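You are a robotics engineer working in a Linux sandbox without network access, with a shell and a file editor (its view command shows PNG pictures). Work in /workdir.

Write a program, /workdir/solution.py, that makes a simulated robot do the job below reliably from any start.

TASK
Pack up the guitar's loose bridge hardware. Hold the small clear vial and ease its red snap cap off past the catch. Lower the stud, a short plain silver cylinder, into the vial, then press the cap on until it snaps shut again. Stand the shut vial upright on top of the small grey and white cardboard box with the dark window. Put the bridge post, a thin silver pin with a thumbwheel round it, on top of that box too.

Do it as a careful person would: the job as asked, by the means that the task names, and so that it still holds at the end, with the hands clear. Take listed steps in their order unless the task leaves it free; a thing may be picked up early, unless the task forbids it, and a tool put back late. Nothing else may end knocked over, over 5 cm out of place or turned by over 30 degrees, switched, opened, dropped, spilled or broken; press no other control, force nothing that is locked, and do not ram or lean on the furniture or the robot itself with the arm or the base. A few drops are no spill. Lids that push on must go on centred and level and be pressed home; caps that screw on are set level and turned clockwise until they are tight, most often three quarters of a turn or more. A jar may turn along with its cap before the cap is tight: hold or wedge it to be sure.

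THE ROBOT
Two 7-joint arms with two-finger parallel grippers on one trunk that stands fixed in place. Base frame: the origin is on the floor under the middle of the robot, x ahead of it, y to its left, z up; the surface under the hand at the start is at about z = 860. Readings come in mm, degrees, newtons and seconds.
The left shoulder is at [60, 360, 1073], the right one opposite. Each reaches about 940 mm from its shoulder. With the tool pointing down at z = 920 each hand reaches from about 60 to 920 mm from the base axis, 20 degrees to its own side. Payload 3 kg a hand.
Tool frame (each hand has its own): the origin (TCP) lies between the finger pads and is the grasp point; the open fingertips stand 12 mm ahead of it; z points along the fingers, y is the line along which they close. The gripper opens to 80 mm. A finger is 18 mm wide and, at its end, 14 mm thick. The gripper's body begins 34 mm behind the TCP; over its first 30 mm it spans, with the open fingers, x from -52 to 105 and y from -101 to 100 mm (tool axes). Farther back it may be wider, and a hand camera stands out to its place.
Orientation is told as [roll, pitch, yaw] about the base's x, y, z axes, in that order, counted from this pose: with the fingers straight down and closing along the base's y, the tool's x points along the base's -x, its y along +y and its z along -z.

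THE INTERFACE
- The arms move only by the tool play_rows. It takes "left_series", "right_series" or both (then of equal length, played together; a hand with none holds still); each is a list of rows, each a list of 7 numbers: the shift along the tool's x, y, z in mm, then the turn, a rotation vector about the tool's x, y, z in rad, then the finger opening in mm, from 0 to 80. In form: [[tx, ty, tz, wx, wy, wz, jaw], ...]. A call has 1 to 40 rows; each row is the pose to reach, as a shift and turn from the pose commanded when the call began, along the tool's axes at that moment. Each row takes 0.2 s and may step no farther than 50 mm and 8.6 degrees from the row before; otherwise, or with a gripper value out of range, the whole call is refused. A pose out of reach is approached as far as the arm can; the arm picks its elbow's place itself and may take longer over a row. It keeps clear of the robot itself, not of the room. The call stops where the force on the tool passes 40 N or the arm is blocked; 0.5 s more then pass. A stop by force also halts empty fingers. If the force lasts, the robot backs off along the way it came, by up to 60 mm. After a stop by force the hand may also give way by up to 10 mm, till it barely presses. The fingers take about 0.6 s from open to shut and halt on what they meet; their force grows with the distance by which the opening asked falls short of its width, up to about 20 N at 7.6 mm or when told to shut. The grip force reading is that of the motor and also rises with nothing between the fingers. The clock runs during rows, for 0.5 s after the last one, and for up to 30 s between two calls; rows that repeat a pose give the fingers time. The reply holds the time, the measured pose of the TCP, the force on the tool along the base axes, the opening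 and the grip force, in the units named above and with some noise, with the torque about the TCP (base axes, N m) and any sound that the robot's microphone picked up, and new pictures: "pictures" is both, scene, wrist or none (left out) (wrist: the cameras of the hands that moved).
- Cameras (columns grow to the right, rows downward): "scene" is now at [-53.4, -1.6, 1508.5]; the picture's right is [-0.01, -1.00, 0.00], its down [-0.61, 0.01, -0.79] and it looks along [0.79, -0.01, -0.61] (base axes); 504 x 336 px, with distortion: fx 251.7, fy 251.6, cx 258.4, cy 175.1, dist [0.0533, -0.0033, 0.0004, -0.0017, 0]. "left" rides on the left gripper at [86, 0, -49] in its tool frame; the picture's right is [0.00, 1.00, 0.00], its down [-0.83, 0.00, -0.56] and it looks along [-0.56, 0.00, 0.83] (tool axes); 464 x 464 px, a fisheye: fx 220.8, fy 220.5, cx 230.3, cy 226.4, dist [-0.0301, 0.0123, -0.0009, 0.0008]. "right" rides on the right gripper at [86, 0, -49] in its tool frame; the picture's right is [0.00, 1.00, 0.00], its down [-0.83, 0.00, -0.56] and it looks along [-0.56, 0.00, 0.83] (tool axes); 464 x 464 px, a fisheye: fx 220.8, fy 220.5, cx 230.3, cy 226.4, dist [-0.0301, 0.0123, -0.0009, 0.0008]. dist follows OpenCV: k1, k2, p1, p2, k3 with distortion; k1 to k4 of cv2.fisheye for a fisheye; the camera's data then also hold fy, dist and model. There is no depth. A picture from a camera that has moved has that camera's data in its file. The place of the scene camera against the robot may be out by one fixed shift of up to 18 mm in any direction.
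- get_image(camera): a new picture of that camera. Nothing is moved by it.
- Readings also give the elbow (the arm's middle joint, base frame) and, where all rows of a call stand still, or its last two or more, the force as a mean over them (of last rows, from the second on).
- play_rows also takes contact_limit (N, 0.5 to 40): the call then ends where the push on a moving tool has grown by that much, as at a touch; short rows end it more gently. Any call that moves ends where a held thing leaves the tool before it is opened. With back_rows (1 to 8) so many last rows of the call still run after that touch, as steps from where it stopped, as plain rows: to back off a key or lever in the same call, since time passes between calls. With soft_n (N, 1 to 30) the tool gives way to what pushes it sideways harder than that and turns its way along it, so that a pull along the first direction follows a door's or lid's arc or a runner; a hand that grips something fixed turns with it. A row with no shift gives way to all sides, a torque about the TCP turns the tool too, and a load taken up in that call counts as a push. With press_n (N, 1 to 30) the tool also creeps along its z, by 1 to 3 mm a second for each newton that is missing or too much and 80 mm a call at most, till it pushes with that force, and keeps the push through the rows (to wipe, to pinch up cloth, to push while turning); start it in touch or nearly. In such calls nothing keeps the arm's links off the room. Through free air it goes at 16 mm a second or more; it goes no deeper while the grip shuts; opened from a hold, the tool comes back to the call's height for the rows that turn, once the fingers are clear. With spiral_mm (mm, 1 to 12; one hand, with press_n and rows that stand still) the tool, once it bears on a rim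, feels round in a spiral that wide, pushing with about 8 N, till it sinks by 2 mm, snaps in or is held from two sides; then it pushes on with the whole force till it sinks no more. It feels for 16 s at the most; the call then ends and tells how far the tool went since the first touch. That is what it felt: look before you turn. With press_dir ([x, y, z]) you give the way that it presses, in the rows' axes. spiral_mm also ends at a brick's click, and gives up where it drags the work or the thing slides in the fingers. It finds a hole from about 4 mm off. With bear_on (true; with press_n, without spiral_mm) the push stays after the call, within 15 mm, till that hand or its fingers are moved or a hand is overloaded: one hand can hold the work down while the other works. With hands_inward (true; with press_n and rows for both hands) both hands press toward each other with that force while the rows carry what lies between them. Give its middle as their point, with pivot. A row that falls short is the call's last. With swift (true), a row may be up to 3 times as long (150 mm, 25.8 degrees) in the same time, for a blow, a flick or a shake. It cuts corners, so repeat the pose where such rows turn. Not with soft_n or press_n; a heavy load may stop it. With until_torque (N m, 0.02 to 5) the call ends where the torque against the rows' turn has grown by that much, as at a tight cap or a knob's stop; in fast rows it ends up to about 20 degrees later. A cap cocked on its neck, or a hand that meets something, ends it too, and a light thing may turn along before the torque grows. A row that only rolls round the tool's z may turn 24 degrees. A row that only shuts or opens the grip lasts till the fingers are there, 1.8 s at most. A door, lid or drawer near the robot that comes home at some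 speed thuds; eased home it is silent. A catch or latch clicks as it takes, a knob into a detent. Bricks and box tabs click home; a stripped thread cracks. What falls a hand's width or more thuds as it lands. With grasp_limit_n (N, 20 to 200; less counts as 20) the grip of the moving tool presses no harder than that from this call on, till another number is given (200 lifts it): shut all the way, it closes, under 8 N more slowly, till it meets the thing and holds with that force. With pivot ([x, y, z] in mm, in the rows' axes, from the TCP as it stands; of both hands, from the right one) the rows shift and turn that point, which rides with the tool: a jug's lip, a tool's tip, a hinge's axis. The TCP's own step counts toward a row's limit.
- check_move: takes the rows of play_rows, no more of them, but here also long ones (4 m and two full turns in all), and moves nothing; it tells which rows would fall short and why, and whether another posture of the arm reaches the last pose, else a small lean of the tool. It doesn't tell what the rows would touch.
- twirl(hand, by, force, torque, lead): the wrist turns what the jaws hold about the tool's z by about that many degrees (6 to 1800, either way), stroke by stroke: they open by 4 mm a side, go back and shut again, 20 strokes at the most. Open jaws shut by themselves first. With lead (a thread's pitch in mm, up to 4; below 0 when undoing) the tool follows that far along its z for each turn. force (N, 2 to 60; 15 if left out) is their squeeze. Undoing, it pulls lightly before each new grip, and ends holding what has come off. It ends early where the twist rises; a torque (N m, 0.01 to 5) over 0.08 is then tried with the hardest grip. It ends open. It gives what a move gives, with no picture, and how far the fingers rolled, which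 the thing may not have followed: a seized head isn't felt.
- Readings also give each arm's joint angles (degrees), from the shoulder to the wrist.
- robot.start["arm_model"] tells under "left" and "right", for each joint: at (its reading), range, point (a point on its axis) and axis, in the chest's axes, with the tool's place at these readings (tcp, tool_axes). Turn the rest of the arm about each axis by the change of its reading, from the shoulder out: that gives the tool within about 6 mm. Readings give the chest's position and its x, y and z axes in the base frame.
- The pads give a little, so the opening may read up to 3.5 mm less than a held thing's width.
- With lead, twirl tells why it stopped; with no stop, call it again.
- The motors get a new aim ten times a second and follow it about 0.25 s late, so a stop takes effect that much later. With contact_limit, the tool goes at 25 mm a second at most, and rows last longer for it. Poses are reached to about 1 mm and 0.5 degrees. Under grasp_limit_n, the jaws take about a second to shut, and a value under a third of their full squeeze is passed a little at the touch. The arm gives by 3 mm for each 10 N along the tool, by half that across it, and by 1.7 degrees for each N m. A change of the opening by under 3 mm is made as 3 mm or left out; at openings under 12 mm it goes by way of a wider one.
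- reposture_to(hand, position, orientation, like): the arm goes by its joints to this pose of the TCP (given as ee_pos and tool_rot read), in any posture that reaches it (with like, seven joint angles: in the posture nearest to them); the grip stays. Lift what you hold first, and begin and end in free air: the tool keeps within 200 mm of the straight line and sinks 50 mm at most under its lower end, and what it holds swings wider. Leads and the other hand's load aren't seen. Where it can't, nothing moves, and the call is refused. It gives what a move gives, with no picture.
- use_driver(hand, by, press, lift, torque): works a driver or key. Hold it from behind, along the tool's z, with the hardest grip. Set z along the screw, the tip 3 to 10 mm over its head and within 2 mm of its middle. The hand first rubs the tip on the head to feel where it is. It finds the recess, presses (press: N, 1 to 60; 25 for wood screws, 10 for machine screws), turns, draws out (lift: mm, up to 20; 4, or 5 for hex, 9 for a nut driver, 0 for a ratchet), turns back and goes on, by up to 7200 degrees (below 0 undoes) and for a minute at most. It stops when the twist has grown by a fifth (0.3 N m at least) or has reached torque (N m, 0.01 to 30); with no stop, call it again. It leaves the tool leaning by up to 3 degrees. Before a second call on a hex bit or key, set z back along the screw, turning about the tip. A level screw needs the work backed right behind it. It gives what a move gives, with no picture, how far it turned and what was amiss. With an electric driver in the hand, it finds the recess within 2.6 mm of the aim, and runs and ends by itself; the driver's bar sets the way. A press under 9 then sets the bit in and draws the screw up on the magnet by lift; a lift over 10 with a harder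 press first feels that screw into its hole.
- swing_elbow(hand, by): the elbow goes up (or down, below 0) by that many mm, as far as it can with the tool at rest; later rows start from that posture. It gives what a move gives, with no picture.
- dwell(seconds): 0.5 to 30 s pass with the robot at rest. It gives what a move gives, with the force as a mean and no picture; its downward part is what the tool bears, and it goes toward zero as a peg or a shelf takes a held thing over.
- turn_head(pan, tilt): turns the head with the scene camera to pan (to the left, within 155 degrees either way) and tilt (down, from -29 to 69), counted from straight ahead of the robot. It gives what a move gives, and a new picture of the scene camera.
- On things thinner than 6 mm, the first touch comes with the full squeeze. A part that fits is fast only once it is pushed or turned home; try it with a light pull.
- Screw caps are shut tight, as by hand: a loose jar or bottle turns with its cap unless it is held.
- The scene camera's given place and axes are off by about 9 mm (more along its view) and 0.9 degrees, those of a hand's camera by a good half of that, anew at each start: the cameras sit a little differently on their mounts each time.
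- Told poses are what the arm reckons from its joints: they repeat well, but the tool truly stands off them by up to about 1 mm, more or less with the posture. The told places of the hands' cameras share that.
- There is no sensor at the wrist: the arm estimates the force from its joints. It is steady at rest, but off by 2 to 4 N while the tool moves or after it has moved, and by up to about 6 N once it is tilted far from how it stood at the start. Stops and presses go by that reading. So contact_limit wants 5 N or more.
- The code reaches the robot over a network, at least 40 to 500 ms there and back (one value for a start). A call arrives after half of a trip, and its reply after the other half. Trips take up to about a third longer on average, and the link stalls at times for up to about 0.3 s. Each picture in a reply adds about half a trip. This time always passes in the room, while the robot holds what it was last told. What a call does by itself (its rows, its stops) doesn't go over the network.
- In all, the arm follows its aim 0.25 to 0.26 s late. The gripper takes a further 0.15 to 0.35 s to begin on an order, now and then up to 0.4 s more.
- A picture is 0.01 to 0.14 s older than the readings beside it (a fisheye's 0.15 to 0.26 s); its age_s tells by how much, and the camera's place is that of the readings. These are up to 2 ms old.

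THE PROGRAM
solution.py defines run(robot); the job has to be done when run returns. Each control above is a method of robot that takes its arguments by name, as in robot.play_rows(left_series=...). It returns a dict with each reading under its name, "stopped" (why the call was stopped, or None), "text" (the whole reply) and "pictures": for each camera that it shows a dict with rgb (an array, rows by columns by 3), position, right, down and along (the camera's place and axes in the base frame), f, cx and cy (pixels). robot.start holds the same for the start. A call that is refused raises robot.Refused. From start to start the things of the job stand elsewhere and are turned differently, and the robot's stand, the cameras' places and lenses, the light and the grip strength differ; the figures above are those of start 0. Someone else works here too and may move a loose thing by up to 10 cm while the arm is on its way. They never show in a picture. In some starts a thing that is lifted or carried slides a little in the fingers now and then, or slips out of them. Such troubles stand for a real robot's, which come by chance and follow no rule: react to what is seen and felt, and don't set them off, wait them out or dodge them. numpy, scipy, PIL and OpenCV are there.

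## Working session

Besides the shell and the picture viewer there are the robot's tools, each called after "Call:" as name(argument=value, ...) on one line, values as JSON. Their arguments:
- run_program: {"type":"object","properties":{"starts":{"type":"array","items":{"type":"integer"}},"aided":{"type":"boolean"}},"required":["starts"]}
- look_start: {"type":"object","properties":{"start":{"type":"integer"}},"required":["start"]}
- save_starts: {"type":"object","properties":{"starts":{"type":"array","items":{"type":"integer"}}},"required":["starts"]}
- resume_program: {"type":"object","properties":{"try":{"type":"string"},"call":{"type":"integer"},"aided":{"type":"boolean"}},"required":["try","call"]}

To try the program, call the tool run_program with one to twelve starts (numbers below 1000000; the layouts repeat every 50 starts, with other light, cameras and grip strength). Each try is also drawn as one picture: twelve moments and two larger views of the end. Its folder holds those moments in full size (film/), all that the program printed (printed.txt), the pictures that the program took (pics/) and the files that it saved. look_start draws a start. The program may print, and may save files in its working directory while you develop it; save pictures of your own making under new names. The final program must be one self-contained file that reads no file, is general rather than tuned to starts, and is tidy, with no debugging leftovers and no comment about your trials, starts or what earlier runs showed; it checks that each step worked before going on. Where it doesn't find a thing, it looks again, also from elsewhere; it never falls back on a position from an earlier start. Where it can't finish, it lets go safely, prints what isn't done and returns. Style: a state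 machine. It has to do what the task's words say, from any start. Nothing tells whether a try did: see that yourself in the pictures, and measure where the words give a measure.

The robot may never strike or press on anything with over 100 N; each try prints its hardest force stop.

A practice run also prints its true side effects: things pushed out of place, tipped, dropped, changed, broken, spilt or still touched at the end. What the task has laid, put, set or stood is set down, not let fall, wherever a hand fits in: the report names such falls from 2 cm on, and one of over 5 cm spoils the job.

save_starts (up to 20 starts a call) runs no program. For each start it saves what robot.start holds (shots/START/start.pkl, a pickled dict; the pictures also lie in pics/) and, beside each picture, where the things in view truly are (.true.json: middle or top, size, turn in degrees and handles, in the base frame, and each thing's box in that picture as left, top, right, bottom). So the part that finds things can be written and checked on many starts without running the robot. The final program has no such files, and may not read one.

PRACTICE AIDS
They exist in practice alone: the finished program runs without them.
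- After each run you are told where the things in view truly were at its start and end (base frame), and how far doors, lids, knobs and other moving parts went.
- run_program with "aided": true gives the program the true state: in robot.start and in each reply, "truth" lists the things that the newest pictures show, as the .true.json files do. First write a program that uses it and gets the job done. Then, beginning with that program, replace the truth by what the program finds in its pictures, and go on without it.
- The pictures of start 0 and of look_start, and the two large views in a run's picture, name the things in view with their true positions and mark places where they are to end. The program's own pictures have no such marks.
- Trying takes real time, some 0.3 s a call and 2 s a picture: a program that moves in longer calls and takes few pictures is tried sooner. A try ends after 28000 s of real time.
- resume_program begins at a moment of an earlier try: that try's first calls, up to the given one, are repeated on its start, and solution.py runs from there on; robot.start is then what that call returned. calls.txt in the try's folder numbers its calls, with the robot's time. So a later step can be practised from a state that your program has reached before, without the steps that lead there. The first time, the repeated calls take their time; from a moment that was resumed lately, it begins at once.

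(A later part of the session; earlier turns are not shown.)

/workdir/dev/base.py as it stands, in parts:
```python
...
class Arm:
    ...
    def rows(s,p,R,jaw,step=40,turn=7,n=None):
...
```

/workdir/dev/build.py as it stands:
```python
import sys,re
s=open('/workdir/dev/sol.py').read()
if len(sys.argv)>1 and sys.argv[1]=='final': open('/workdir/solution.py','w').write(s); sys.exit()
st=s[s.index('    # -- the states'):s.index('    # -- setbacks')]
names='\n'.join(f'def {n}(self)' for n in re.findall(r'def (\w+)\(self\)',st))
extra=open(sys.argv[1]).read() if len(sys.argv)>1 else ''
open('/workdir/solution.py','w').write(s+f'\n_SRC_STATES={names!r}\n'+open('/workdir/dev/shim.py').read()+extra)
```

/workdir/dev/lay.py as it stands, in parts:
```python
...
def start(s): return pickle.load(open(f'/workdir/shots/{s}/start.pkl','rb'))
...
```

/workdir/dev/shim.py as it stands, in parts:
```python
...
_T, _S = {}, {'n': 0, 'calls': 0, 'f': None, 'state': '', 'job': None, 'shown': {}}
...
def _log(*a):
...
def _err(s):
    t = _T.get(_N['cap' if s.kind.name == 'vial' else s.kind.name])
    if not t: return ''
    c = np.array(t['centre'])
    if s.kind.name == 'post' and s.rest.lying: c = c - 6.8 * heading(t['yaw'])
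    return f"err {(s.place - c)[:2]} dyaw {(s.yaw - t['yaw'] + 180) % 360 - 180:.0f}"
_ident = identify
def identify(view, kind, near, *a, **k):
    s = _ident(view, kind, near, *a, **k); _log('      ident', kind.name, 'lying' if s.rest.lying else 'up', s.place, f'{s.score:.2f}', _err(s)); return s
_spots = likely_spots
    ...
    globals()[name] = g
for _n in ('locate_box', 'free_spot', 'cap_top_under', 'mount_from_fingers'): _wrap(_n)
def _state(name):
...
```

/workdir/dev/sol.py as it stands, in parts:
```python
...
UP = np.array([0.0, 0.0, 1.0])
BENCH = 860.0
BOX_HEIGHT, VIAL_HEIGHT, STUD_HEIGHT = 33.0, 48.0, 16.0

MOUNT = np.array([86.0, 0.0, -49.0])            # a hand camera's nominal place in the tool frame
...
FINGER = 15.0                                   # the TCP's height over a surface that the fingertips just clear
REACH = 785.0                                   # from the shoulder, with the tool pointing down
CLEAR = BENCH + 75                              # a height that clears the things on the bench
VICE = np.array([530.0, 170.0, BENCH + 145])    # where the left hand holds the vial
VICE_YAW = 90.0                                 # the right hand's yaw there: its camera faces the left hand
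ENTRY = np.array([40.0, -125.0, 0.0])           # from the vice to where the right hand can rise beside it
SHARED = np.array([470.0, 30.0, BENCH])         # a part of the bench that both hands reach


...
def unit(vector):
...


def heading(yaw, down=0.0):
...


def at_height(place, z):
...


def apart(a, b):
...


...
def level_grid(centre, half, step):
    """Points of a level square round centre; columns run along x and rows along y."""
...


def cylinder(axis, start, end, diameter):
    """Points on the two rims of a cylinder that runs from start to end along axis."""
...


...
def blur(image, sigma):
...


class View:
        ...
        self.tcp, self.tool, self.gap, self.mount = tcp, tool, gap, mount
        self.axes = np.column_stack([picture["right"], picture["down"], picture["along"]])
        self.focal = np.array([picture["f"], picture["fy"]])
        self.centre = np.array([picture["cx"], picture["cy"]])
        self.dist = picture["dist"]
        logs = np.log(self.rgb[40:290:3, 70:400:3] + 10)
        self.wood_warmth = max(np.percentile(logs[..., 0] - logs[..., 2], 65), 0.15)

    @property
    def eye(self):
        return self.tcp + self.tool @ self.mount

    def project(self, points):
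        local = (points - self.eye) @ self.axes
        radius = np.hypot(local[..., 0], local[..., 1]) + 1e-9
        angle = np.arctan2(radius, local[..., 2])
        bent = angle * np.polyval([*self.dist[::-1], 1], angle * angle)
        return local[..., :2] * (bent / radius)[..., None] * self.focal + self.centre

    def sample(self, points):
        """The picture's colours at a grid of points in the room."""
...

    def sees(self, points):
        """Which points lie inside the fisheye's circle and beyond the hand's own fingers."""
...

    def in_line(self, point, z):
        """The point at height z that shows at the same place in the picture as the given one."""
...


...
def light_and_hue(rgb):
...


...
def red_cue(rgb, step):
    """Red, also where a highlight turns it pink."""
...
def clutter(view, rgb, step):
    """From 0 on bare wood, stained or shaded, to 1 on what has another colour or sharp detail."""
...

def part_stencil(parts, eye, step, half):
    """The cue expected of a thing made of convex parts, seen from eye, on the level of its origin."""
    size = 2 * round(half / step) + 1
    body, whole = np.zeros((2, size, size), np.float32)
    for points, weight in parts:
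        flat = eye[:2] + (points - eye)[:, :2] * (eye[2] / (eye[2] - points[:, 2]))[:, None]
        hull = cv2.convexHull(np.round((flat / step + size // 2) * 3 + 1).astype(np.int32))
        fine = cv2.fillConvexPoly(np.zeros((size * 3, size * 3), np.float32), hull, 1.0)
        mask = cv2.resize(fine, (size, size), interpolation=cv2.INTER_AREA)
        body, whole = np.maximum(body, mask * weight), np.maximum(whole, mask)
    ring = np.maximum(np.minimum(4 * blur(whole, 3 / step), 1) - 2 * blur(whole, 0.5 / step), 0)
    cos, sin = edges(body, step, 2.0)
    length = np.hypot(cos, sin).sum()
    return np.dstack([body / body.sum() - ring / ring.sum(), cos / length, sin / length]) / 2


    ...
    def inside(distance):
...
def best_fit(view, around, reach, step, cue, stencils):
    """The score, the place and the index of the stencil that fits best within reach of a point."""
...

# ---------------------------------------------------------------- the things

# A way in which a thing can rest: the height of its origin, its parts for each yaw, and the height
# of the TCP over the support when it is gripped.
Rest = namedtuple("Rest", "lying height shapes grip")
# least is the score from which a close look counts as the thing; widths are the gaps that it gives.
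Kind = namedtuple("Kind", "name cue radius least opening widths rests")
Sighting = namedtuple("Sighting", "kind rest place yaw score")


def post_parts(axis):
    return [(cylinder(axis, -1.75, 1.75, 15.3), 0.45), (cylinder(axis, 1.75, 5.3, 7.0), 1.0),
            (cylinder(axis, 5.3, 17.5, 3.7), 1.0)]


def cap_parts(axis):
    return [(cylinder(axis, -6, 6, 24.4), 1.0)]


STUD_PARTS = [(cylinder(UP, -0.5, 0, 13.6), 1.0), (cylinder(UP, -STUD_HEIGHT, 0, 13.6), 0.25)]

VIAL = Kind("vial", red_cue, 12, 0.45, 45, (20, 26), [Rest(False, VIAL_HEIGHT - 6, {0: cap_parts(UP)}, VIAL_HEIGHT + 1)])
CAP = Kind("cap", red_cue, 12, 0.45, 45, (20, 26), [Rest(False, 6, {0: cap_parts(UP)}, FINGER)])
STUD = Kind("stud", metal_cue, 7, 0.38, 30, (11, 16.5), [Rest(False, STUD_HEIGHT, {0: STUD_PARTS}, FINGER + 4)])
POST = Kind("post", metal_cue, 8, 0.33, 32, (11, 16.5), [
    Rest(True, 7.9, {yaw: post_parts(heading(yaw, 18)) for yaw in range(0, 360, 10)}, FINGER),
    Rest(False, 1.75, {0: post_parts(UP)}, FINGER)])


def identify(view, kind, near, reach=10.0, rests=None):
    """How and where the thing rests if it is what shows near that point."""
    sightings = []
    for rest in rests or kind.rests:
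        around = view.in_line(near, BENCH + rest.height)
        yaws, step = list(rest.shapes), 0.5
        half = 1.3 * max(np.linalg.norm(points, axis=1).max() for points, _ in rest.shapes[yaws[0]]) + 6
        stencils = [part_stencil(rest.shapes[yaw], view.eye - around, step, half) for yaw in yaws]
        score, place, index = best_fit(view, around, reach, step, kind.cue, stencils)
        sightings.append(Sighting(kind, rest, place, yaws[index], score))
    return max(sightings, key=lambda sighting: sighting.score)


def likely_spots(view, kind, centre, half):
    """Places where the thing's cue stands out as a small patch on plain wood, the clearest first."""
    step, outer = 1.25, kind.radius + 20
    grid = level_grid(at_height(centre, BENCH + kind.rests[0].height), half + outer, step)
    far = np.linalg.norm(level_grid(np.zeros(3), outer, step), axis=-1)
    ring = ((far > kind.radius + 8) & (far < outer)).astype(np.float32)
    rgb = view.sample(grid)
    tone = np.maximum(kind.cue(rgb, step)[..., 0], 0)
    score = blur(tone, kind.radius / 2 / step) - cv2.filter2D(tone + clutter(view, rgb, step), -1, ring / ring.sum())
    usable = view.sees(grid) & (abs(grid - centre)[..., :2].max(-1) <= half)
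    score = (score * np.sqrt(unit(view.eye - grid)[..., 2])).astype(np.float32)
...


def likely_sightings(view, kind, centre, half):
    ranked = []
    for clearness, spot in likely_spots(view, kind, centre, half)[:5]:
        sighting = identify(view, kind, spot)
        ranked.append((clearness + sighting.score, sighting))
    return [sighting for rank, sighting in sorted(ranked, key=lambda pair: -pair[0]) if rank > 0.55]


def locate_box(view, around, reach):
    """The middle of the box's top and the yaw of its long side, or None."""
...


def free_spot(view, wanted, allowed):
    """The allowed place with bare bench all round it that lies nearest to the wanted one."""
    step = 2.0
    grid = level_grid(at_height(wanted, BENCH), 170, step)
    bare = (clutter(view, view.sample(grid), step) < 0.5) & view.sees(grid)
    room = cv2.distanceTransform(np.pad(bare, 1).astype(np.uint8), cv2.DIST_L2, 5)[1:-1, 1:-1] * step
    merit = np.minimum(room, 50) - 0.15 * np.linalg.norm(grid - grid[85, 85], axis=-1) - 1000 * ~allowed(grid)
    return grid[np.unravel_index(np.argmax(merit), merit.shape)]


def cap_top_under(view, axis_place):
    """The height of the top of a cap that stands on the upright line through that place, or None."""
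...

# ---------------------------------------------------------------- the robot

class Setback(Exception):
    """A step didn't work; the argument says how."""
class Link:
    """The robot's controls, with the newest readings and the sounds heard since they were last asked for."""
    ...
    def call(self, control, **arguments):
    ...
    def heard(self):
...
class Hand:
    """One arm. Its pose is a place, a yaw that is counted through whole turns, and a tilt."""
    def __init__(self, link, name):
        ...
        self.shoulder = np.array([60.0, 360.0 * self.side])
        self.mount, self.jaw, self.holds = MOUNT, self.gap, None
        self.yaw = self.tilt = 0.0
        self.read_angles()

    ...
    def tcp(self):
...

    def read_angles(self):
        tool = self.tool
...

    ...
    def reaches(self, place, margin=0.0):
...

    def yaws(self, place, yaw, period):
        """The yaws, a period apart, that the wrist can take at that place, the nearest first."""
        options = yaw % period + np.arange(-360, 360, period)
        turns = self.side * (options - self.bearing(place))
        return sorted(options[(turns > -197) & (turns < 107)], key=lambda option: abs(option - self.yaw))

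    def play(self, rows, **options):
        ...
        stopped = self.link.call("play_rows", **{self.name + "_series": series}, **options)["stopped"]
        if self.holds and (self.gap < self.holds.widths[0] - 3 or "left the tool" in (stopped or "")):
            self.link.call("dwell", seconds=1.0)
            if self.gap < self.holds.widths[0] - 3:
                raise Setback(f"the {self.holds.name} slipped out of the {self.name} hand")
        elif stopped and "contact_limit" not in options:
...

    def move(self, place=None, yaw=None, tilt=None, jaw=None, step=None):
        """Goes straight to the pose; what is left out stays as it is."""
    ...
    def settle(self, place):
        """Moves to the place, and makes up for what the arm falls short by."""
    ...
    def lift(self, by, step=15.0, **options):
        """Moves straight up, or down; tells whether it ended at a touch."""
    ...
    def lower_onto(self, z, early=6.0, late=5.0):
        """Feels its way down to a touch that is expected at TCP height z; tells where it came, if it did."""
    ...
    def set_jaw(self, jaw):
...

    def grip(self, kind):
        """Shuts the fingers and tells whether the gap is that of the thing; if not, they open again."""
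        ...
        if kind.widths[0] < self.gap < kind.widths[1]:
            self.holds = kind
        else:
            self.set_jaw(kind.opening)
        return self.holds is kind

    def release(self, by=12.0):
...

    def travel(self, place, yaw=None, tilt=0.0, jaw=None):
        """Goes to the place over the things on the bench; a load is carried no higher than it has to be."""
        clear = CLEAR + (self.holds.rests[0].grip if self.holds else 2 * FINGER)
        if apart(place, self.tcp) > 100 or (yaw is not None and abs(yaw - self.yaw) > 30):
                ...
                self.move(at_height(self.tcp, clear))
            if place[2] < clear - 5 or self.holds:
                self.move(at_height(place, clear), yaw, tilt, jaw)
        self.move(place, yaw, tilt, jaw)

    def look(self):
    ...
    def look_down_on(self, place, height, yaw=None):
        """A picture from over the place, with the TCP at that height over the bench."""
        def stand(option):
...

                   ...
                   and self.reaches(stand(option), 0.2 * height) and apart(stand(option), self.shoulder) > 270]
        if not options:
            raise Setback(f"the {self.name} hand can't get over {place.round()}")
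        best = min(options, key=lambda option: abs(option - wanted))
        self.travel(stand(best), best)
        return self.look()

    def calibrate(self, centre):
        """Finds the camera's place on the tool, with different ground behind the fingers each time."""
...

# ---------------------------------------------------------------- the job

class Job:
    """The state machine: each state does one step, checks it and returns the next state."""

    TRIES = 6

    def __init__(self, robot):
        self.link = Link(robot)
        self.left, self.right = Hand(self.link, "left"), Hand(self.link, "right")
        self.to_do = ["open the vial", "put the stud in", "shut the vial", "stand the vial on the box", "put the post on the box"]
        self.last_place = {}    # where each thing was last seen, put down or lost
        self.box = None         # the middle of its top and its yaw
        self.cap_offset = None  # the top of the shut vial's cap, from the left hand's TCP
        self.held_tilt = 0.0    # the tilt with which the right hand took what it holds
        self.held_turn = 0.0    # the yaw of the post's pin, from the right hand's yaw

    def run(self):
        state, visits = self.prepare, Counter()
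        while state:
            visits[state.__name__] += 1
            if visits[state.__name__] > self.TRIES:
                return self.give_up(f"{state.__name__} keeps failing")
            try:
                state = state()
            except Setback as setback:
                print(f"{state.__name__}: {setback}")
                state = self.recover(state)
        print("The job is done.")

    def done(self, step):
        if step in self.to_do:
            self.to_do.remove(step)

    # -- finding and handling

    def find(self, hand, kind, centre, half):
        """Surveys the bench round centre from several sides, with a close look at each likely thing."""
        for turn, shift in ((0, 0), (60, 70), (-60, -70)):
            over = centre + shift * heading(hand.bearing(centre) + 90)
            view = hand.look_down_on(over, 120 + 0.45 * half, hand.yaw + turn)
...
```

```bash
cd /workdir/dev; cp sol.py sol_v2.py; python3 - <<'E'
s=open('sol.py').read()
a=s.index('# ---------------------------------------------------------------- the things')
b=s.index('# ---------------------------------------------------------------- the robot')
c=s.index('# ---------------------------------------------------------------- the job')
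head,things,robot=s[:a],s[a:b],s[b:c]
def rep(t,a,b):
    assert t.count(a)==1,(t.count(a),a)
    return t.replace(a,b)
head=rep(head,'''SHARED = np.array([470.0, 30.0, BENCH])         # a part of the bench that both hands reach
''','''SHARED = np.array([480.0, 90.0, BENCH])         # a part of the bench that both hands reach
TIP_YAW, TIP_FROM, TIP_TO = 180.0, 50.0, -35.0  # the yaw and the two tilts with which a fallen thing is stood up
''')
head=rep(head,"BOX_HEIGHT, VIAL_HEIGHT, STUD_HEIGHT = 33.0, 48.0, 16.0","BOX_HEIGHT, VIAL_HEIGHT, CAP_HEIGHT, STUD_HEIGHT = 33.0, 48.0, 12.0, 16.0")
head=rep(head,'''def part_stencil(''','''def change(before, after, grid, step):
    """From 0 to 1: how far the later of two pictures from one pose departs from the earlier, shadows aside."""
    old, new = (np.log(blur(view.sample(grid), 0.7) + 15) for view in (before, after))
    new -= blur(np.clip(new - old, -0.3, 0.3), 14 / step)
    beside = np.ones((3, 3))
    excess = np.maximum(new - cv2.dilate(old, beside), cv2.erode(old, beside) - new).max(-1)
    return np.clip((excess - 0.04) / 0.12, 0, 1)


def part_stencil(''')
things='''# ---------------------------------------------------------------- the things

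# A way in which a thing can rest: the height of its origin, its parts for each yaw, and the height
# of the TCP over the support when it is gripped.
Rest = namedtuple("Rest", "name height shapes grip")
# least is the score from which a close look counts as the thing; widths are the gaps that it gives.
Kind = namedtuple("Kind", "name cue radius least opening widths rests")
Sighting = namedtuple("Sighting", "kind rest place yaw score")


def post_parts(axis):
    return [(cylinder(axis, -1.75, 1.75, 15.3), 0.45), (cylinder(axis, 1.75, 5.3, 7.0), 1.0),
            (cylinder(axis, 5.3, 17.5, 3.7), 1.0)]


def cap_parts(axis):
    return [(cylinder(axis, -6, 6, 24.4), 1.0)]


def stud_parts(axis):
    return [(cylinder(axis, -8, 8, 13.6), 1.0)]


def lying(height, parts, period, droop=0.0):
    return Rest("lying", height, {yaw: parts(heading(yaw, droop)) for yaw in range(0, period, 10)}, FINGER)


def upright(height, parts, grip):
    return Rest("upright", height, {0: parts}, grip)


VIAL = Kind("vial", red_cue, 12, 0.45, 45, (20, 26), [
    upright(VIAL_HEIGHT - 6, cap_parts(UP), VIAL_HEIGHT + 1), lying(12, cap_parts, 180)])
OPEN_VIAL = Kind("open vial", metal_cue, 12, 0.4, 45, (20, 26), [
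    upright(18, [(cylinder(UP, -18, 18, 23), 1.0)], VIAL_HEIGHT - CAP_HEIGHT + 4)])
CAP = Kind("cap", red_cue, 12, 0.45, 45, (20, 26), [upright(6, cap_parts(UP), FINGER), lying(12, cap_parts, 180)])
STUD = Kind("stud", metal_cue, 7, 0.38, 32, (11, 22), [
    upright(STUD_HEIGHT, [(cylinder(UP, -0.5, 0, 13.6), 1.0), (cylinder(UP, -STUD_HEIGHT, 0, 13.6), 0.25)], FINGER + 4),
    lying(7, stud_parts, 180)])
POST = Kind("post", metal_cue, 8, 0.33, 34, (11, 22), [lying(7.9, post_parts, 360, 18), upright(1.75, post_parts(UP), FINGER)])
UPTURNED = CAP.rests[0]._replace(name="upturned")
ASTRAY = Rest("astray", 9, None, FINGER)        # on or among other things, in a pose that isn't known


def identify(view, kind, near, reach=10.0, rests=None, floor=BENCH):
    """How and where the thing rests if it is what shows near that point."""
    sightings = []
    for rest in rests or kind.rests:
        around = view.in_line(near, floor + rest.height)
        yaws, step = list(rest.shapes), 0.5
        half = 1.3 * max(np.linalg.norm(points, axis=1).max() for points, _ in rest.shapes[yaws[0]]) + 6
        stencils = [part_stencil(rest.shapes[yaw], view.eye - around, step, half) for yaw in yaws]
        score, place, index = best_fit(view, around, reach, step, kind.cue, stencils)
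        sightings.append(Sighting(kind, rest, place, yaws[index], score))
    best = max(sightings, key=lambda sighting: sighting.score)
    if kind is VIAL and best.rest.name == "lying":
        return best._replace(yaw=vial_yaw(view, best.place))
    if kind is CAP and best.rest.name == "upright" and is_hollow(view, best.place + 6 * UP):
        return best._replace(rest=UPTURNED)
    return best


def vial_yaw(view, cap):
    """The way from the bottom of a lying vial to its cap."""
    step, yaws = 1.0, np.arange(0, 360, 3)
    grid = level_grid(cap, 60, step)
    warmth = -light_and_hue(view.sample(grid))[..., 1]

    def body_warmth(yaw):
        along, across = (grid - cap) @ heading(yaw), (grid - cap) @ heading(yaw + 90)
        return warmth[(along < -14) & (along > -42) & (abs(across) < 11)].mean()

    return min(yaws, key=body_warmth)


def is_hollow(view, top):
    """Whether the top of a cap shows a bright rim round a dark inside."""
    grid = level_grid(top, 14, 0.25)
    red, far = view.sample(grid)[..., 0], np.linalg.norm(grid - top, axis=-1)
    return np.median(red[far < 8]) < 0.75 * np.median(red[abs(far - 11.2) < 0.6])


'''+things[things.index('def likely_spots'):]
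things=rep(things,'''def likely_sightings(view, kind, centre, half):
    ranked = []
''','''def likely_sightings(view, kind, centre, half, least_rank):
    """Sightings that fit well and stand out clearly, the best first."""
    ranked = []
''')
things=rep(things,"if rank > 0.55]","if rank > least_rank]")
things=rep(things,'''def locate_box(''','''def changed_places(befores, afters, kind, centre):
    """Points in the room where something new shows in pairs of pictures from several poses, with their scores."""
    step, layers = 1.5, []
    grids = [level_grid(at_height(centre, z), 240, step) for z in np.arange(BENCH + 4, CLEAR, 5)]
    for grid in grids:
        total, weights = 0, 0.3
        for before, after in zip(befores, afters):
            weight = after.sees(grid) * unit(after.eye - grid)[..., 2] ** 4
            rgb = after.sample(grid)
            marked = red_cue(rgb, step)[..., 0] if kind.cue is red_cue else clutter(after, rgb, step)
            total, weights = total + weight * marked * change(before, after, grid, step), weights + weight
        layers.append(blur(total / weights, kind.radius / 2 / step))
    score, level = np.max(layers, 0), np.argmax(layers, 0)
    peaks = np.argwhere((score == cv2.dilate(score, np.ones((25, 25)))) & (score > 0.12))
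    return [(score[row, column], grids[level[row, column]][row, column]) for row, column in peaks]


def long_way(before, after, place):
    """The yaw along which the patch that has changed round that place is longest."""
    grid = level_grid(place, 45, 1.0)
    moments = cv2.moments(change(before, after, grid, 1.0).astype(np.float32))
    return math.degrees(math.atan2(2 * moments["mu11"], moments["mu20"] - moments["mu02"])) / 2


def locate_box(''')
things=rep(things,'''def free_spot(view, wanted, allowed):
    """The allowed place with bare bench all round it that lies nearest to the wanted one."""''','''def free_spot(view, wanted, limit_y):
    """The place short of limit_y with bare bench all round it that lies nearest to the wanted one."""''')
things=rep(things,"    merit = np.minimum(room, 50) - 0.15 * np.linalg.norm(grid - grid[85, 85], axis=-1) - 1000 * ~allowed(grid)\n",
"    merit = np.minimum(room, 60) - 0.25 * np.linalg.norm(grid - wanted, axis=-1) - 1000 * (grid[..., 1] > limit_y)\n")
things=rep(things,"grid = level_grid(at_height(wanted, BENCH), 170, step)","grid = level_grid(wanted, 170, step)")

robot=rep(robot,'''        self.mount, self.jaw, self.holds = MOUNT, self.gap, None
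''','''        self.mount, self.jaw = MOUNT, self.gap
        self.holds, self.hang = None, 0.0   # the kind of thing in the fingers, and how far it reaches below the TCP
''')
robot=rep(robot,'''    def read_angles(self):''','''    @property
    def slipped(self):
        return self.holds is not None and self.gap < self.holds.widths[0] - 3

    def read_angles(self):''')
robot=rep(robot,'''        if self.holds and (self.gap < self.holds.widths[0] - 3 or "left the tool" in (stopped or "")):
            self.link.call("dwell", seconds=1.0)
            if self.gap < self.holds.widths[0] - 3:
''','''        if self.slipped or "left the tool" in (stopped or ""):
            self.link.call("dwell", seconds=1.5)
            if self.slipped:
''')
robot=rep(robot,'''    def grip(self, kind):''','''    def grip(self, kind, hang):''')
robot=rep(robot,'''            self.holds = kind
        else:
            self.set_jaw(kind.opening)
''','''            self.holds, self.hang = kind, hang
        else:
            self.set_jaw(kind.opening)
''')
robot=rep(robot,"clear = CLEAR + (self.holds.rests[0].grip if self.holds else 2 * FINGER)","clear = CLEAR + (self.hang if self.holds else 2 * FINGER)")
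robot=rep(robot,'''            if place[2] < clear - 5 or self.holds:
                self.move(at_height(place, clear), yaw, tilt, jaw)
''','''            if self.holds:
                self.swing(at_height(place, clear), yaw, tilt)
            elif place[2] < clear - 5:
                self.move(at_height(place, clear), yaw, tilt, jaw)
''')
robot=rep(robot,'''    def travel(self''','''    def swing(self, place, yaw, tilt):
        """Carries a load to the place on a bow round the shoulder, which keeps it off the near side of the bench."""
        start, (first, last) = self.tcp, (apart(point, self.shoulder) for point in (self.tcp, place))
        if apart(start, place) > 250:
            bearing = self.bearing((start + place) / 2)
            middle = at_height(self.shoulder, place[2]) + min(max(first, last), (first + last) / 2 + 50) * heading(bearing)
            self.move(middle, None if yaw is None else (self.yaw + yaw) / 2)
        self.move(place, yaw, tilt)

    def travel(self''')
robot=rep(robot,'''        if not options:
            raise Setback(f"the {self.name} hand can't get over {place.round()}")
        best = min(options, key=lambda option: abs(option - wanted))
        self.travel(stand(best), best)
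        return self.look()
''','''        if options:
            best = min(options, key=lambda option: abs(option - wanted))
            self.travel(stand(best), best)
        else:
            bearing = self.bearing(place)
            self.travel(at_height(self.shoulder, BENCH + height) + REACH * heading(bearing), bearing - 180 * self.side, 25)
        return self.look()

    def sweep(self):
        """Pictures from the same row of poses each time, along the bow on which loads are carried."""
        views = []
        for bearing in range(55, -1, -11):
            self.travel(at_height(self.shoulder, BENCH + 150) + 690 * heading(bearing), bearing + 180, 0, 80)
            views.append(self.look())
        return views
''')

job='''# ---------------------------------------------------------------- the job

class Job:
    """The state machine: each state does one step, checks it and returns the next state."""

    VISITS = 12                 # of any one state
    AIMS = (0.0, 2.5, -2.5)     # tried in turn over the vial, along the line on which no finger centres it

    def __init__(self, robot):
        self.link = Link(robot)
        self.left, self.right = Hand(self.link, "left"), Hand(self.link, "right")
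        self.opened = self.packed = self.vial_set = self.post_set = False
        self.places = {}        # where each thing was last seen, put down or lost
        self.lost = set()       # the things that have fallen and not been gripped since
        self.misses = Counter()  # the failed tries of each kind in a row
        self.baseline = None    # a sweep from before anything was moved
        self.box = None         # the middle of its top and its yaw
        self.box_view = None    # the newest picture of it
        self.cap_offset = None  # while the vial is in the vice: the top of its cap, from the left hand's TCP
        self.sighting = None    # of the thing that is being taken
        self.carrier = None     # the hand that is bringing it to the shared spot

    def run(self):
        state, visits = self.prepare, Counter()
        while state:
            visits[state.__name__] += 1
            if visits[state.__name__] > self.VISITS:
                return self.give_up()
            try:
                state = state()
            except Setback as setback:
                print(f"{state.__name__}: {setback}")
                state = self.recover
        print("The job is done.")

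    # -- finding

    def make_way_for(self, hand, place):
        """Takes the other hand aside, unless it is the vice and far enough from the place."""
        other = self.left if hand is self.right else self.right
        aside = np.array([440, 600 * other.side, BENCH + 220])
        if other is self.left and self.cap_offset is not None:
            if apart(other.tcp, place) < 330 and apart(other.tcp, VICE) < 200:
                other.move(VICE + [0, 330, 0])
        elif apart(other.tcp, aside) > 20:
            other.travel(aside, 0.0)

    def hand_for(self, place):
        """The right hand, unless the place is far to the left and the left hand is free."""
        far = place[1] > SHARED[1] and not self.right.reaches(place, 90)
        hand = self.left if far and self.cap_offset is None else self.right
        self.make_way_for(hand, place)
        return hand

    def find(self, kind, home, half):
        """Looks where the thing last was, at what has changed, and then from several sides round its home."""
        known = self.places.get(kind.name)
        sighting = known is not None and self.survey(kind, known, 130)
        if not sighting and kind.name in self.lost:
            sighting = self.search_changes(kind, known)
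        for centre in [home, home + [90, 90, 0], home - [0, 130, 0], SHARED + [60, 220, 0]]:
            sighting = sighting or self.survey(kind, centre, half)
        if not sighting:
            raise Setback(f"the {kind.name} isn't to be seen")
        self.places[kind.name] = sighting.place
        return sighting

    def survey(self, kind, centre, half):
        """One picture of the bench round centre, and a close look at the likeliest things in it."""
        view = self.hand_for(centre).look_down_on(centre, 120 + 0.45 * half)
        for guess in likely_sightings(view, kind, centre, half, 0.6)[:2]:
            sighting = self.close_look(kind, guess.place)
            if sighting:
                return sighting
        return None

    def close_look(self, kind, place):
        """Confirms a guess from straight above, following the thing if it has moved."""
        for _ in range(3):
            hand = self.hand_for(place)
            if not hand.reaches(place, -130):
                return None
            view = hand.look_down_on(place, 90 + kind.rests[0].height / 2)
            found = [s for s in likely_sightings(view, kind, place, 120, kind.least + 0.5) if s.score > kind.least]
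            if not found:
                return None
            if apart(found[0].place, place) < 30:
                return found[0]
            place = found[0].place
        return None

    def search_changes(self, kind, fell_at):
        """Finds a fallen thing, also on or among others, as what is new since the first sweep."""
        self.make_way_for(self.right, VICE)
        views = self.right.sweep()
        others = [place for name, place in self.places.items() if name != kind.name and name not in self.lost]
        changes = [(score - apart(place, fell_at) / 1500, place) for score, place in changed_places(self.baseline, views, kind, fell_at)
                   if all(apart(place, other) > 22 for other in others)]
        if not changes:
            return None
        place = max(changes, key=lambda pair: pair[0])[1]
        nearest = min(range(len(views)), key=lambda index: apart(views[index].eye, place))
        sighting = place[2] < BENCH + kind.rests[0].height + 10 and self.close_look(kind, place)
        return sighting or Sighting(kind, ASTRAY, place, long_way(self.baseline[nearest], views[nearest], place), 0.0)

    def find_box(self, height, yaw):
        right = self.right
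        centre = self.box[0] if self.box else at_height(right.shoulder + [660, 110], BENCH)
        for shift, rise in ((0, 0), (0, 50), (120, 50), (-120, 50)):
            over = centre + shift * heading(90)
            self.box_view = right.look_down_on(over, height + rise, yaw)
            box = locate_box(self.box_view, over, 250)
            if box:
                self.box = box[0], box[1] % 180 - 180
                return self.box
        raise Setback("the box isn't to be seen")

    # -- handling

    def take(self, kind, home, half, then):
        """Finds the thing and takes it with the right hand, or goes to the state that makes this possible."""
        right = self.right
        sighting = self.sighting = self.find(kind, home, half)
        rest, place = sighting.rest, sighting.place
        if rest is ASTRAY or self.hand_for(place) is self.left or self.lean(right, place) > 14:
            return self.bring_round
        if rest.name != "upright" and kind is not POST:
            askew = (sighting.yaw - TIP_YAW + 15) % (360 if kind is VIAL else 180) > 30
            return self.bring_round if apart(place, SHARED) > 80 or (askew and rest is not UPTURNED) else self.tip_up
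        self.pick(right, sighting, *self.grasp(right, sighting))
        return then

    @staticmethod
    def lean(hand, place):
        """The outward tilt that it takes to reach the place."""
        return np.clip((apart(place, hand.shoulder) - REACH) / 4, 0, 40)

    def grasp(self, hand, sighting):
        """The yaw and the tilt for taking a thing: across it where it lies, and from other sides after a miss."""
        kind, place = sighting.kind, sighting.place
        outward, tilt = hand.bearing(place) - 188 * hand.side, self.lean(hand, place)
        turn = (0, 0, 90, 45, 135)[self.misses[kind.name] % 5]
        if sighting.rest.name in ("upright", "upturned"):
            wanted = VICE_YAW if hand is self.right and kind.radius > 10 and not tilt else outward
            return hand.yaws(place, wanted + turn, 180, wanted)[0], tilt
        wanted = outward if tilt else (hand.yaws(place, sighting.yaw + 180, 360) or [hand.yaw])[0]
        yaw = hand.yaws(place, sighting.yaw + turn, 90 if tilt and kind is not VIAL else 180, wanted)[0]
        return yaw, tilt

    def pick(self, hand, sighting, yaw, tilt):
        """Looks once more from just above the thing, then feels its way down and grips it."""
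        kind, rest = sighting.kind, sighting.rest
        floor = sighting.place[2] - rest.height
        grip, slack = floor + rest.grip, 12 if rest is ASTRAY else 0
        aside, above = (70, 55) if rest.name == "lying" and not tilt else (10, 35)
        self.misses[kind.name] += 1
        hand.travel(at_height(sighting.place, max(grip + above, CLEAR + FINGER if slack else 0)) + aside * heading(yaw), yaw, tilt, kind.opening)
        if rest is not ASTRAY:
            sighting = identify(hand.look(), kind, sighting.place, 8, [rest])
            if sighting.score < 0.8 * kind.least:
                self.misses[kind.name] -= 1
                raise Setback(f"the {kind.name} is no longer where it was")
        place = sighting.place - (kind is VIAL and rest.name != "upright") * 19 * heading(sighting.yaw) * (rest is not ASTRAY)
        hand.settle(at_height(place, hand.tcp[2] if slack else grip + 22))
        touch = hand.lower_onto(grip, 4 + slack, slack + 2 * bool(tilt > 20))
        if (touch or grip) > grip + 4 + slack or not hand.grip(kind, rest.grip):
            raise Setback(f"the fingers didn't get round the {kind.name}")
        self.misses[kind.name] = 0
        self.lost.discard(kind.name)

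    def set_down(self, hand, place, yaw, tilt):
        """Stands what the hand holds on the surface at that place and lets go."""
        kind, height = hand.holds, place[2] + hand.hang
        hand.travel(at_height(place, height + 25), yaw, tilt)
        if hand.lower_onto(height, 12, 8) is None:
            raise Setback(f"nothing bears the {kind.name}")
        hand.release()
        self.places[kind.name] = place
        hand.lift(hand.hang if hand.hang > 30 else 30)

    @property
    def cap_top(self):
        return self.left.tcp + self.cap_offset

    def go_over_vice(self, height, aim=0.0):
        """Brings the right hand, from its own side, to that height over the top of the vial."""
        left, right = self.left, self.right
        if apart(right.tcp, self.cap_top) > 30:
            right.travel(VICE + self.cap_offset + ENTRY + height * UP, VICE_YAW, right.tilt if right.holds else 0)
            if apart(left.tcp, VICE) > 30:
                left.move(VICE, -90, -90)
            right.move(self.cap_top + height * UP)
        right.settle(self.cap_top + [0, aim, height])

    def leave_vice(self):
        self.right.move(self.cap_top + 18 * UP)
        self.right.move(self.cap_top + ENTRY + 18 * UP)

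    def grip_cap_in_vice(self):
        """Sees how high the cap stands and grips it, clear of the vial's body."""
        right = self.right
        if right.holds:
            right.release(20)
        self.go_over_vice(15)
        top = cap_top_under(right.look(), self.cap_top)
        if top is None:
            self.opened, self.places[CAP.name] = True, VICE
            self.lost.add(CAP.name)
            raise Setback("the cap isn't on the vial")
        self.cap_offset[2] = top - self.left.tcp[2]
        right.set_jaw(CAP.opening)
        right.settle(self.cap_top + UP)
        if not right.grip(CAP, FINGER):
            raise Setback("the fingers didn't get round the cap")

    def leave_vial_to_right(self, kind):
        left, right = self.left, self.right
        right.holds, right.hang, self.cap_offset = kind, kind.rests[0].grip, None
        left.release(25)
        left.move(left.tcp + [0, 130, 0])
        left.move(left.tcp + [0, 80, 70], 0, 0)

    def next_aim(self, step):
        self.misses[step] += 1
        return self.AIMS[(self.misses[step] - 1) % len(self.AIMS)]

    # -- the states

    def prepare(self):
        self.left.calibrate(np.array([520, 300, BENCH + 220]))
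        self.make_way_for(self.right, SHARED)
        self.right.calibrate(np.array([520, -100, BENCH + 220]))
        self.baseline = self.right.sweep()
        return self.take_vial

    def take_vial(self):
        then = self.stand_vial if self.packed and not self.opened else self.hand_over
        return self.take(OPEN_VIAL if self.opened else VIAL, SHARED, 260, then)

    def hand_over(self):
        left, right = self.left, self.right
        below = right.hang - 14
        right.lift(max(BENCH + right.hang + 25 - right.tcp[2], 0))
        right.move(at_height(VICE, right.tcp[2]), VICE_YAW, 0)
        left.move(VICE + [0, 230, 50], -90, -90, 50)
        right.move(VICE + below * UP)
        left.move(VICE + [0, 60, 0])
        left.settle(right.tcp - below * UP)
        if not left.grip(right.holds, 14):
            raise Setback("the left fingers didn't get round the vial")
        self.cap_offset = at_height(right.tcp - left.tcp, VIAL_HEIGHT - 14)
        right.release(20)
        if not self.opened:
            return self.open_vial
        self.leave_vice()
        return self.resume()

    def open_vial(self):
        self.grip_cap_in_vice()
        self.link.heard()
        self.opened = True
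        self.right.lift(16, 1.5)
        if "pop" not in self.link.heard() and self.right.push < -5:
            self.opened = False
            raise Setback("the cap didn't come off")
        return self.park_cap

    def park_cap(self):
        if apart(self.right.tcp, self.cap_top) < 30:
            self.leave_vice()
        spot = free_spot(self.right.look(), SHARED - [0, 60, 0], VICE[1] + ENTRY[1])
        self.set_down(self.right, spot, VICE_YAW, 0)
        return self.take_stud

    def take_stud(self):
        home = (self.box or self.find_box(220, 190))[0]
        return self.take(STUD, home, 200, self.insert_stud)

    def insert_stud(self):
        right = self.right
        self.go_over_vice(22, self.next_aim("insert"))
        seated = self.cap_top[2] - CAP_HEIGHT + FINGER - 3
        touch = right.lower_onto(seated, 12, 1)
        if touch is not None and touch > seated + 3:
            right.lift(15)
            raise Setback("the stud met the vial's rim")
        self.link.heard()
        right.release(9)
        self.leave_vice()
        if "thud" in self.link.heard():
            self.places[STUD.name] = VICE
            self.lost.add(STUD.name)
            raise Setback("the stud fell past the vial")
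        self.packed = True
        self.places.pop(STUD.name)
        return self.take_cap

    def take_cap(self):
        then = self.shut_vial if self.packed else self.park_cap
        if CAP.name in self.lost or apart(self.left.tcp, VICE) > 30 or self.misses["parked cap"]:
            return self.take(CAP, SHARED, 260, then)
        self.misses["parked cap"] += 1
        self.pick(self.right, Sighting(CAP, CAP.rests[0], self.places[CAP.name] + 6 * UP, 0, 1), VICE_YAW, 0)
        return then

    def shut_vial(self):
        right = self.right
        self.go_over_vice(14, self.next_aim("shut"))
        self.link.heard()
        free, sounds, travel = right.push, "", 0
        while "snap" not in sounds and right.push - free < 24 and travel < 32:
            step = 2 if travel else 6
            right.lift(-step, 1)
            sounds, travel = self.link.heard(), travel + step
        right.lift(max(right.push - free, 0) * 0.45, 2)
        if "snap" not in sounds:
            right.lift(12)
            raise Setback("the cap didn't snap on")
        self.opened = False
        self.places.pop(CAP.name, None)
        return self.take_back

    def take_back(self):
        self.grip_cap_in_vice()
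        self.leave_vial_to_right(VIAL)
        return self.stand_vial

    def stand_vial(self):
        right = self.right
        self.link.heard()
        yaw = right.yaws(self.box[0], self.box[1] + 90, 180, 0)[0]
        middle, way = self.find_box(150, yaw)
        if "pop" in self.link.heard():
            right.holds, right.hang, self.opened = CAP, FINGER, True
            self.places[OPEN_VIAL.name] = (VICE + middle) / 2
            self.lost.add(OPEN_VIAL.name)
            raise Setback("the vial has dropped off its cap")
        self.set_down(right, middle + 38 * heading(way), right.yaws(middle, way + 90, 180, 0)[0], 0)
        self.vial_set = True
        self.find_box(170, yaw)
        self.check_vial(self.box_view)
        return self.resume()

    def take_post(self):
        return self.take(POST, np.array([540, 290, BENCH]), 260, self.put_post)

    def put_post(self):
        right, (middle, way), before = self.right, self.box, self.box_view
        place = middle - 35 * heading(way)
        self.set_down(right, place, right.yaws(place, way, 360)[0], right.tilt)
        right.move(at_height(right.tcp, before.tcp[2]))
        right.move(before.tcp, self.box_yaw)
        after = right.look()
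        self.post_set = change(before, after, level_grid(place + 6 * UP, 20, 0.75), 0.75).mean() > 0.02
        self.check_vial(after)
        if not self.post_set:
            self.lost.add(POST.name)
            raise Setback("the post isn't on the box")
        return None

    def bring_round(self):
        """Takes a thing that is out of the right hand's way, or lies badly, to the shared spot."""
        hand = self.hand_for(self.sighting.place)
        self.make_way_for(hand, SHARED)
        self.pick(hand, self.sighting, *self.grasp(hand, self.sighting))
        self.carrier, self.turn = hand, hand.yaw - self.sighting.yaw
        return self.set_aside

    def set_aside(self):
        hand = self.carrier
        yaw = hand.yaws(SHARED, TIP_YAW + self.turn, 360) if hand.holds is not POST else []
        yaw = (yaw or hand.yaws(SHARED, TIP_YAW + self.turn, 180 if hand.holds is not POST else 15))[0]
        hand.travel(at_height(SHARED, CLEAR + hand.hang) + 60 * heading(yaw), yaw, hand.tilt)
        self.set_down(hand, free_spot(hand.look(), SHARED, SHARED[1] + 60), yaw, hand.tilt)
        self.carrier = None
        return self.resume()

    def tip_up(self):
        """Turns a thing by a quarter round the line along which the fingers close, or a cap by two."""
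        right, sighting = self.right, self.sighting
        kind, yaw = sighting.kind, TIP_YAW if sighting.rest is UPTURNED else right.yaws(SHARED, sighting.yaw, 180, TIP_YAW)[0]
        self.pick(right, sighting, yaw, TIP_FROM)
        place = at_height(right.tcp, BENCH)
        self.carrier, self.turn = right, 0.0
        right.lift(35)
        right.hang = 30 if kind is VIAL else 21
        self.set_down(right, place, yaw, TIP_TO)
        self.carrier = None
        return self.resume()

    # -- setbacks

    def check_vial(self, view):
        place = self.places[VIAL.name]
        sighting = identify(view, VIAL, place + VIAL.rests[0].height * UP, 10, VIAL.rests[:1], place[2])
        if sighting.score < VIAL.least:
            self.vial_set = False
            self.lost.add(VIAL.name)
            raise Setback("the vial doesn't stand on the box")

    def recover(self):
        """Notes what has slipped, and draws the hands back from the bench."""
        for hand in (self.right, self.left):
            if hand.slipped:
                kind, hand.holds, self.carrier = hand.holds, None, None
                if hand is self.left and self.cap_offset is not None:
                    kind, self.cap_offset = OPEN_VIAL if self.opened else VIAL, None
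                self.places[kind.name] = at_height(hand.tcp, BENCH)
                self.lost.add(kind.name)
                hand.set_jaw(kind.opening)
            if hand.tcp[2] < CLEAR + 2 * FINGER - 5:
                hand.lift(CLEAR + 2 * FINGER - hand.tcp[2])
        return self.resume()

    def resume(self):
        """The state that follows from what is done and what is held."""
        holds = self.right.holds
        if self.carrier:
            return self.set_aside
        if self.vial_set:
            return None if self.post_set else self.put_post if holds else self.take_post
        if holds is CAP and self.opened and (self.cap_offset is None or not self.packed):
            return self.park_cap
        if self.cap_offset is None:
            return self.take_vial if not holds else self.stand_vial if self.packed and not self.opened else self.hand_over
        if not self.opened:
            return self.take_back if self.packed else self.open_vial
        if self.packed:
            return self.shut_vial if holds else self.take_cap
        return self.insert_stud if holds else self.take_stud

    def give_up(self):
        steps = {"open the vial": self.opened or self.packed, "put the stud in": self.packed, "shut the vial": self.packed and not self.opened,
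                 "stand the vial on the box": self.vial_set, "put the post on the box": self.post_set}
        print("Not done:", ", ".join(step for step, done in steps.items() if not done))


def run(robot):
    Job(robot).run()
'''
job=job.replace('''            self.box_view = right.look_down_on(over, height + rise, yaw)
''','''            self.box_view = right.look_down_on(over, height + rise, yaw)
            self.box_yaw = right.yaw
''')
robot=rep(robot,'''    def yaws(self, place, yaw, period):
        """The yaws, a period apart, that the wrist can take at that place, the nearest first."""''','''    def yaws(self, place, yaw, period, wanted=None):
        """The yaws, a period apart, that the wrist can take at that place, the nearest to the wanted or present one first."""''')
robot=rep(robot,"key=lambda option: abs(option - self.yaw))","key=lambda option: abs(option - (self.yaw if wanted is None else wanted)))")
open('sol.py','w').write(head+things+robot+job)
s=open('shim.py').read()
s=s.replace("'lying' if s.rest.lying else 'up'","s.rest.name").replace("s.rest.lying","s.rest.name == 'lying'").replace("_N['cap' if s.kind.name == 'vial' else s.kind.name]","_N[{'vial':'cap','open vial':'vial'}.get(s.kind.name,s.kind.name)]")
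s=s.replace("('locate_box', 'free_spot', 'cap_top_under', 'mount_from_fingers')","('locate_box', 'free_spot', 'cap_top_under', 'mount_from_fingers', 'changed_places', 'long_way')")
s=s.replace("f\"err {(s.place - c)[:2]} dyaw","f\"err {(s.place - c)[:2]} yaw {s.yaw} dyaw")
open('shim.py','w').write(s)
E
cat > x_fault.py <<'E'

# fault injection for practice: opens the fingers on the way, as a slip would
import os as _os, json as _json
_start = re.search(r'start(\d+)', _os.getcwd())
_FAULTS = [list(f) for f in FAULTS.get(int(_start[1]) if _start else -1, [])]   # [state, mm carried in that state]
_play = Hand.play
_C = {'state': None, 'mm': 0}
def _play2(self, rows, **o):
    if _C['state'] != _S['state']: _C.update(state=_S['state'], mm=0)
    f = next((f for f in _FAULTS if f[0] == _S['state']), None)
    if not (f and self.holds) or 'contact_limit' in o or (self.name == 'left' and _S['job'].cap_offset is not None): return _play(self, rows, **o)
    P = np.vstack([np.zeros(3), np.array(rows, float)[:, :3]]); run = _C['mm'] + np.cumsum(np.linalg.norm(np.diff(P, axis=0), axis=1))
    if run[-1] < f[1]: _C['mm'] = run[-1]; return _play(self, rows, **o)
    k = int(np.argmax(run >= f[1])); _FAULTS.remove(f); g = self.gap + 5
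    ser = [[*map(float, r), self.jaw if i < k else g] for i, r in enumerate(rows[:k + 4])]
    ser += [ser[-1]] * min(3, 40 - len(ser))
    self.link.call('play_rows', **{self.name + '_series': ser}); _log('FAULT', f, self.tcp)
    self.link.call('dwell', seconds=1.0)
    return _play(self, [[0] * 6] * 3)
Hand.play = _play2
_init = Job.__init__
def _init2(self, robot): _init(self, robot); _S['job'] = self
Job.__init__ = _init2
E
cat > fb.py <<'E'
import sys,subprocess
open('/workdir/dev/x_f.py','w').write('\nFAULTS='+sys.argv[1]+'\n'+open('/workdir/dev/x_fault.py').read())
subprocess.run(['python3','/workdir/dev/build.py','/workdir/dev/x_f.py'])
E
grep -n "^/" ../runs/013_start0/log.txt | head -1; python3 -m pyflakes sol.py 2>&1 | head; python3 fb.py "{2:[['insert_stud',190],['stand_vial',220],['put_post',300]],4:[['hand_over',150],['insert_stud',130],['stand_vial',300]]}"
```

```text
1:/workdir/runs/013_start0
python3.13: No module named pyflakes
```

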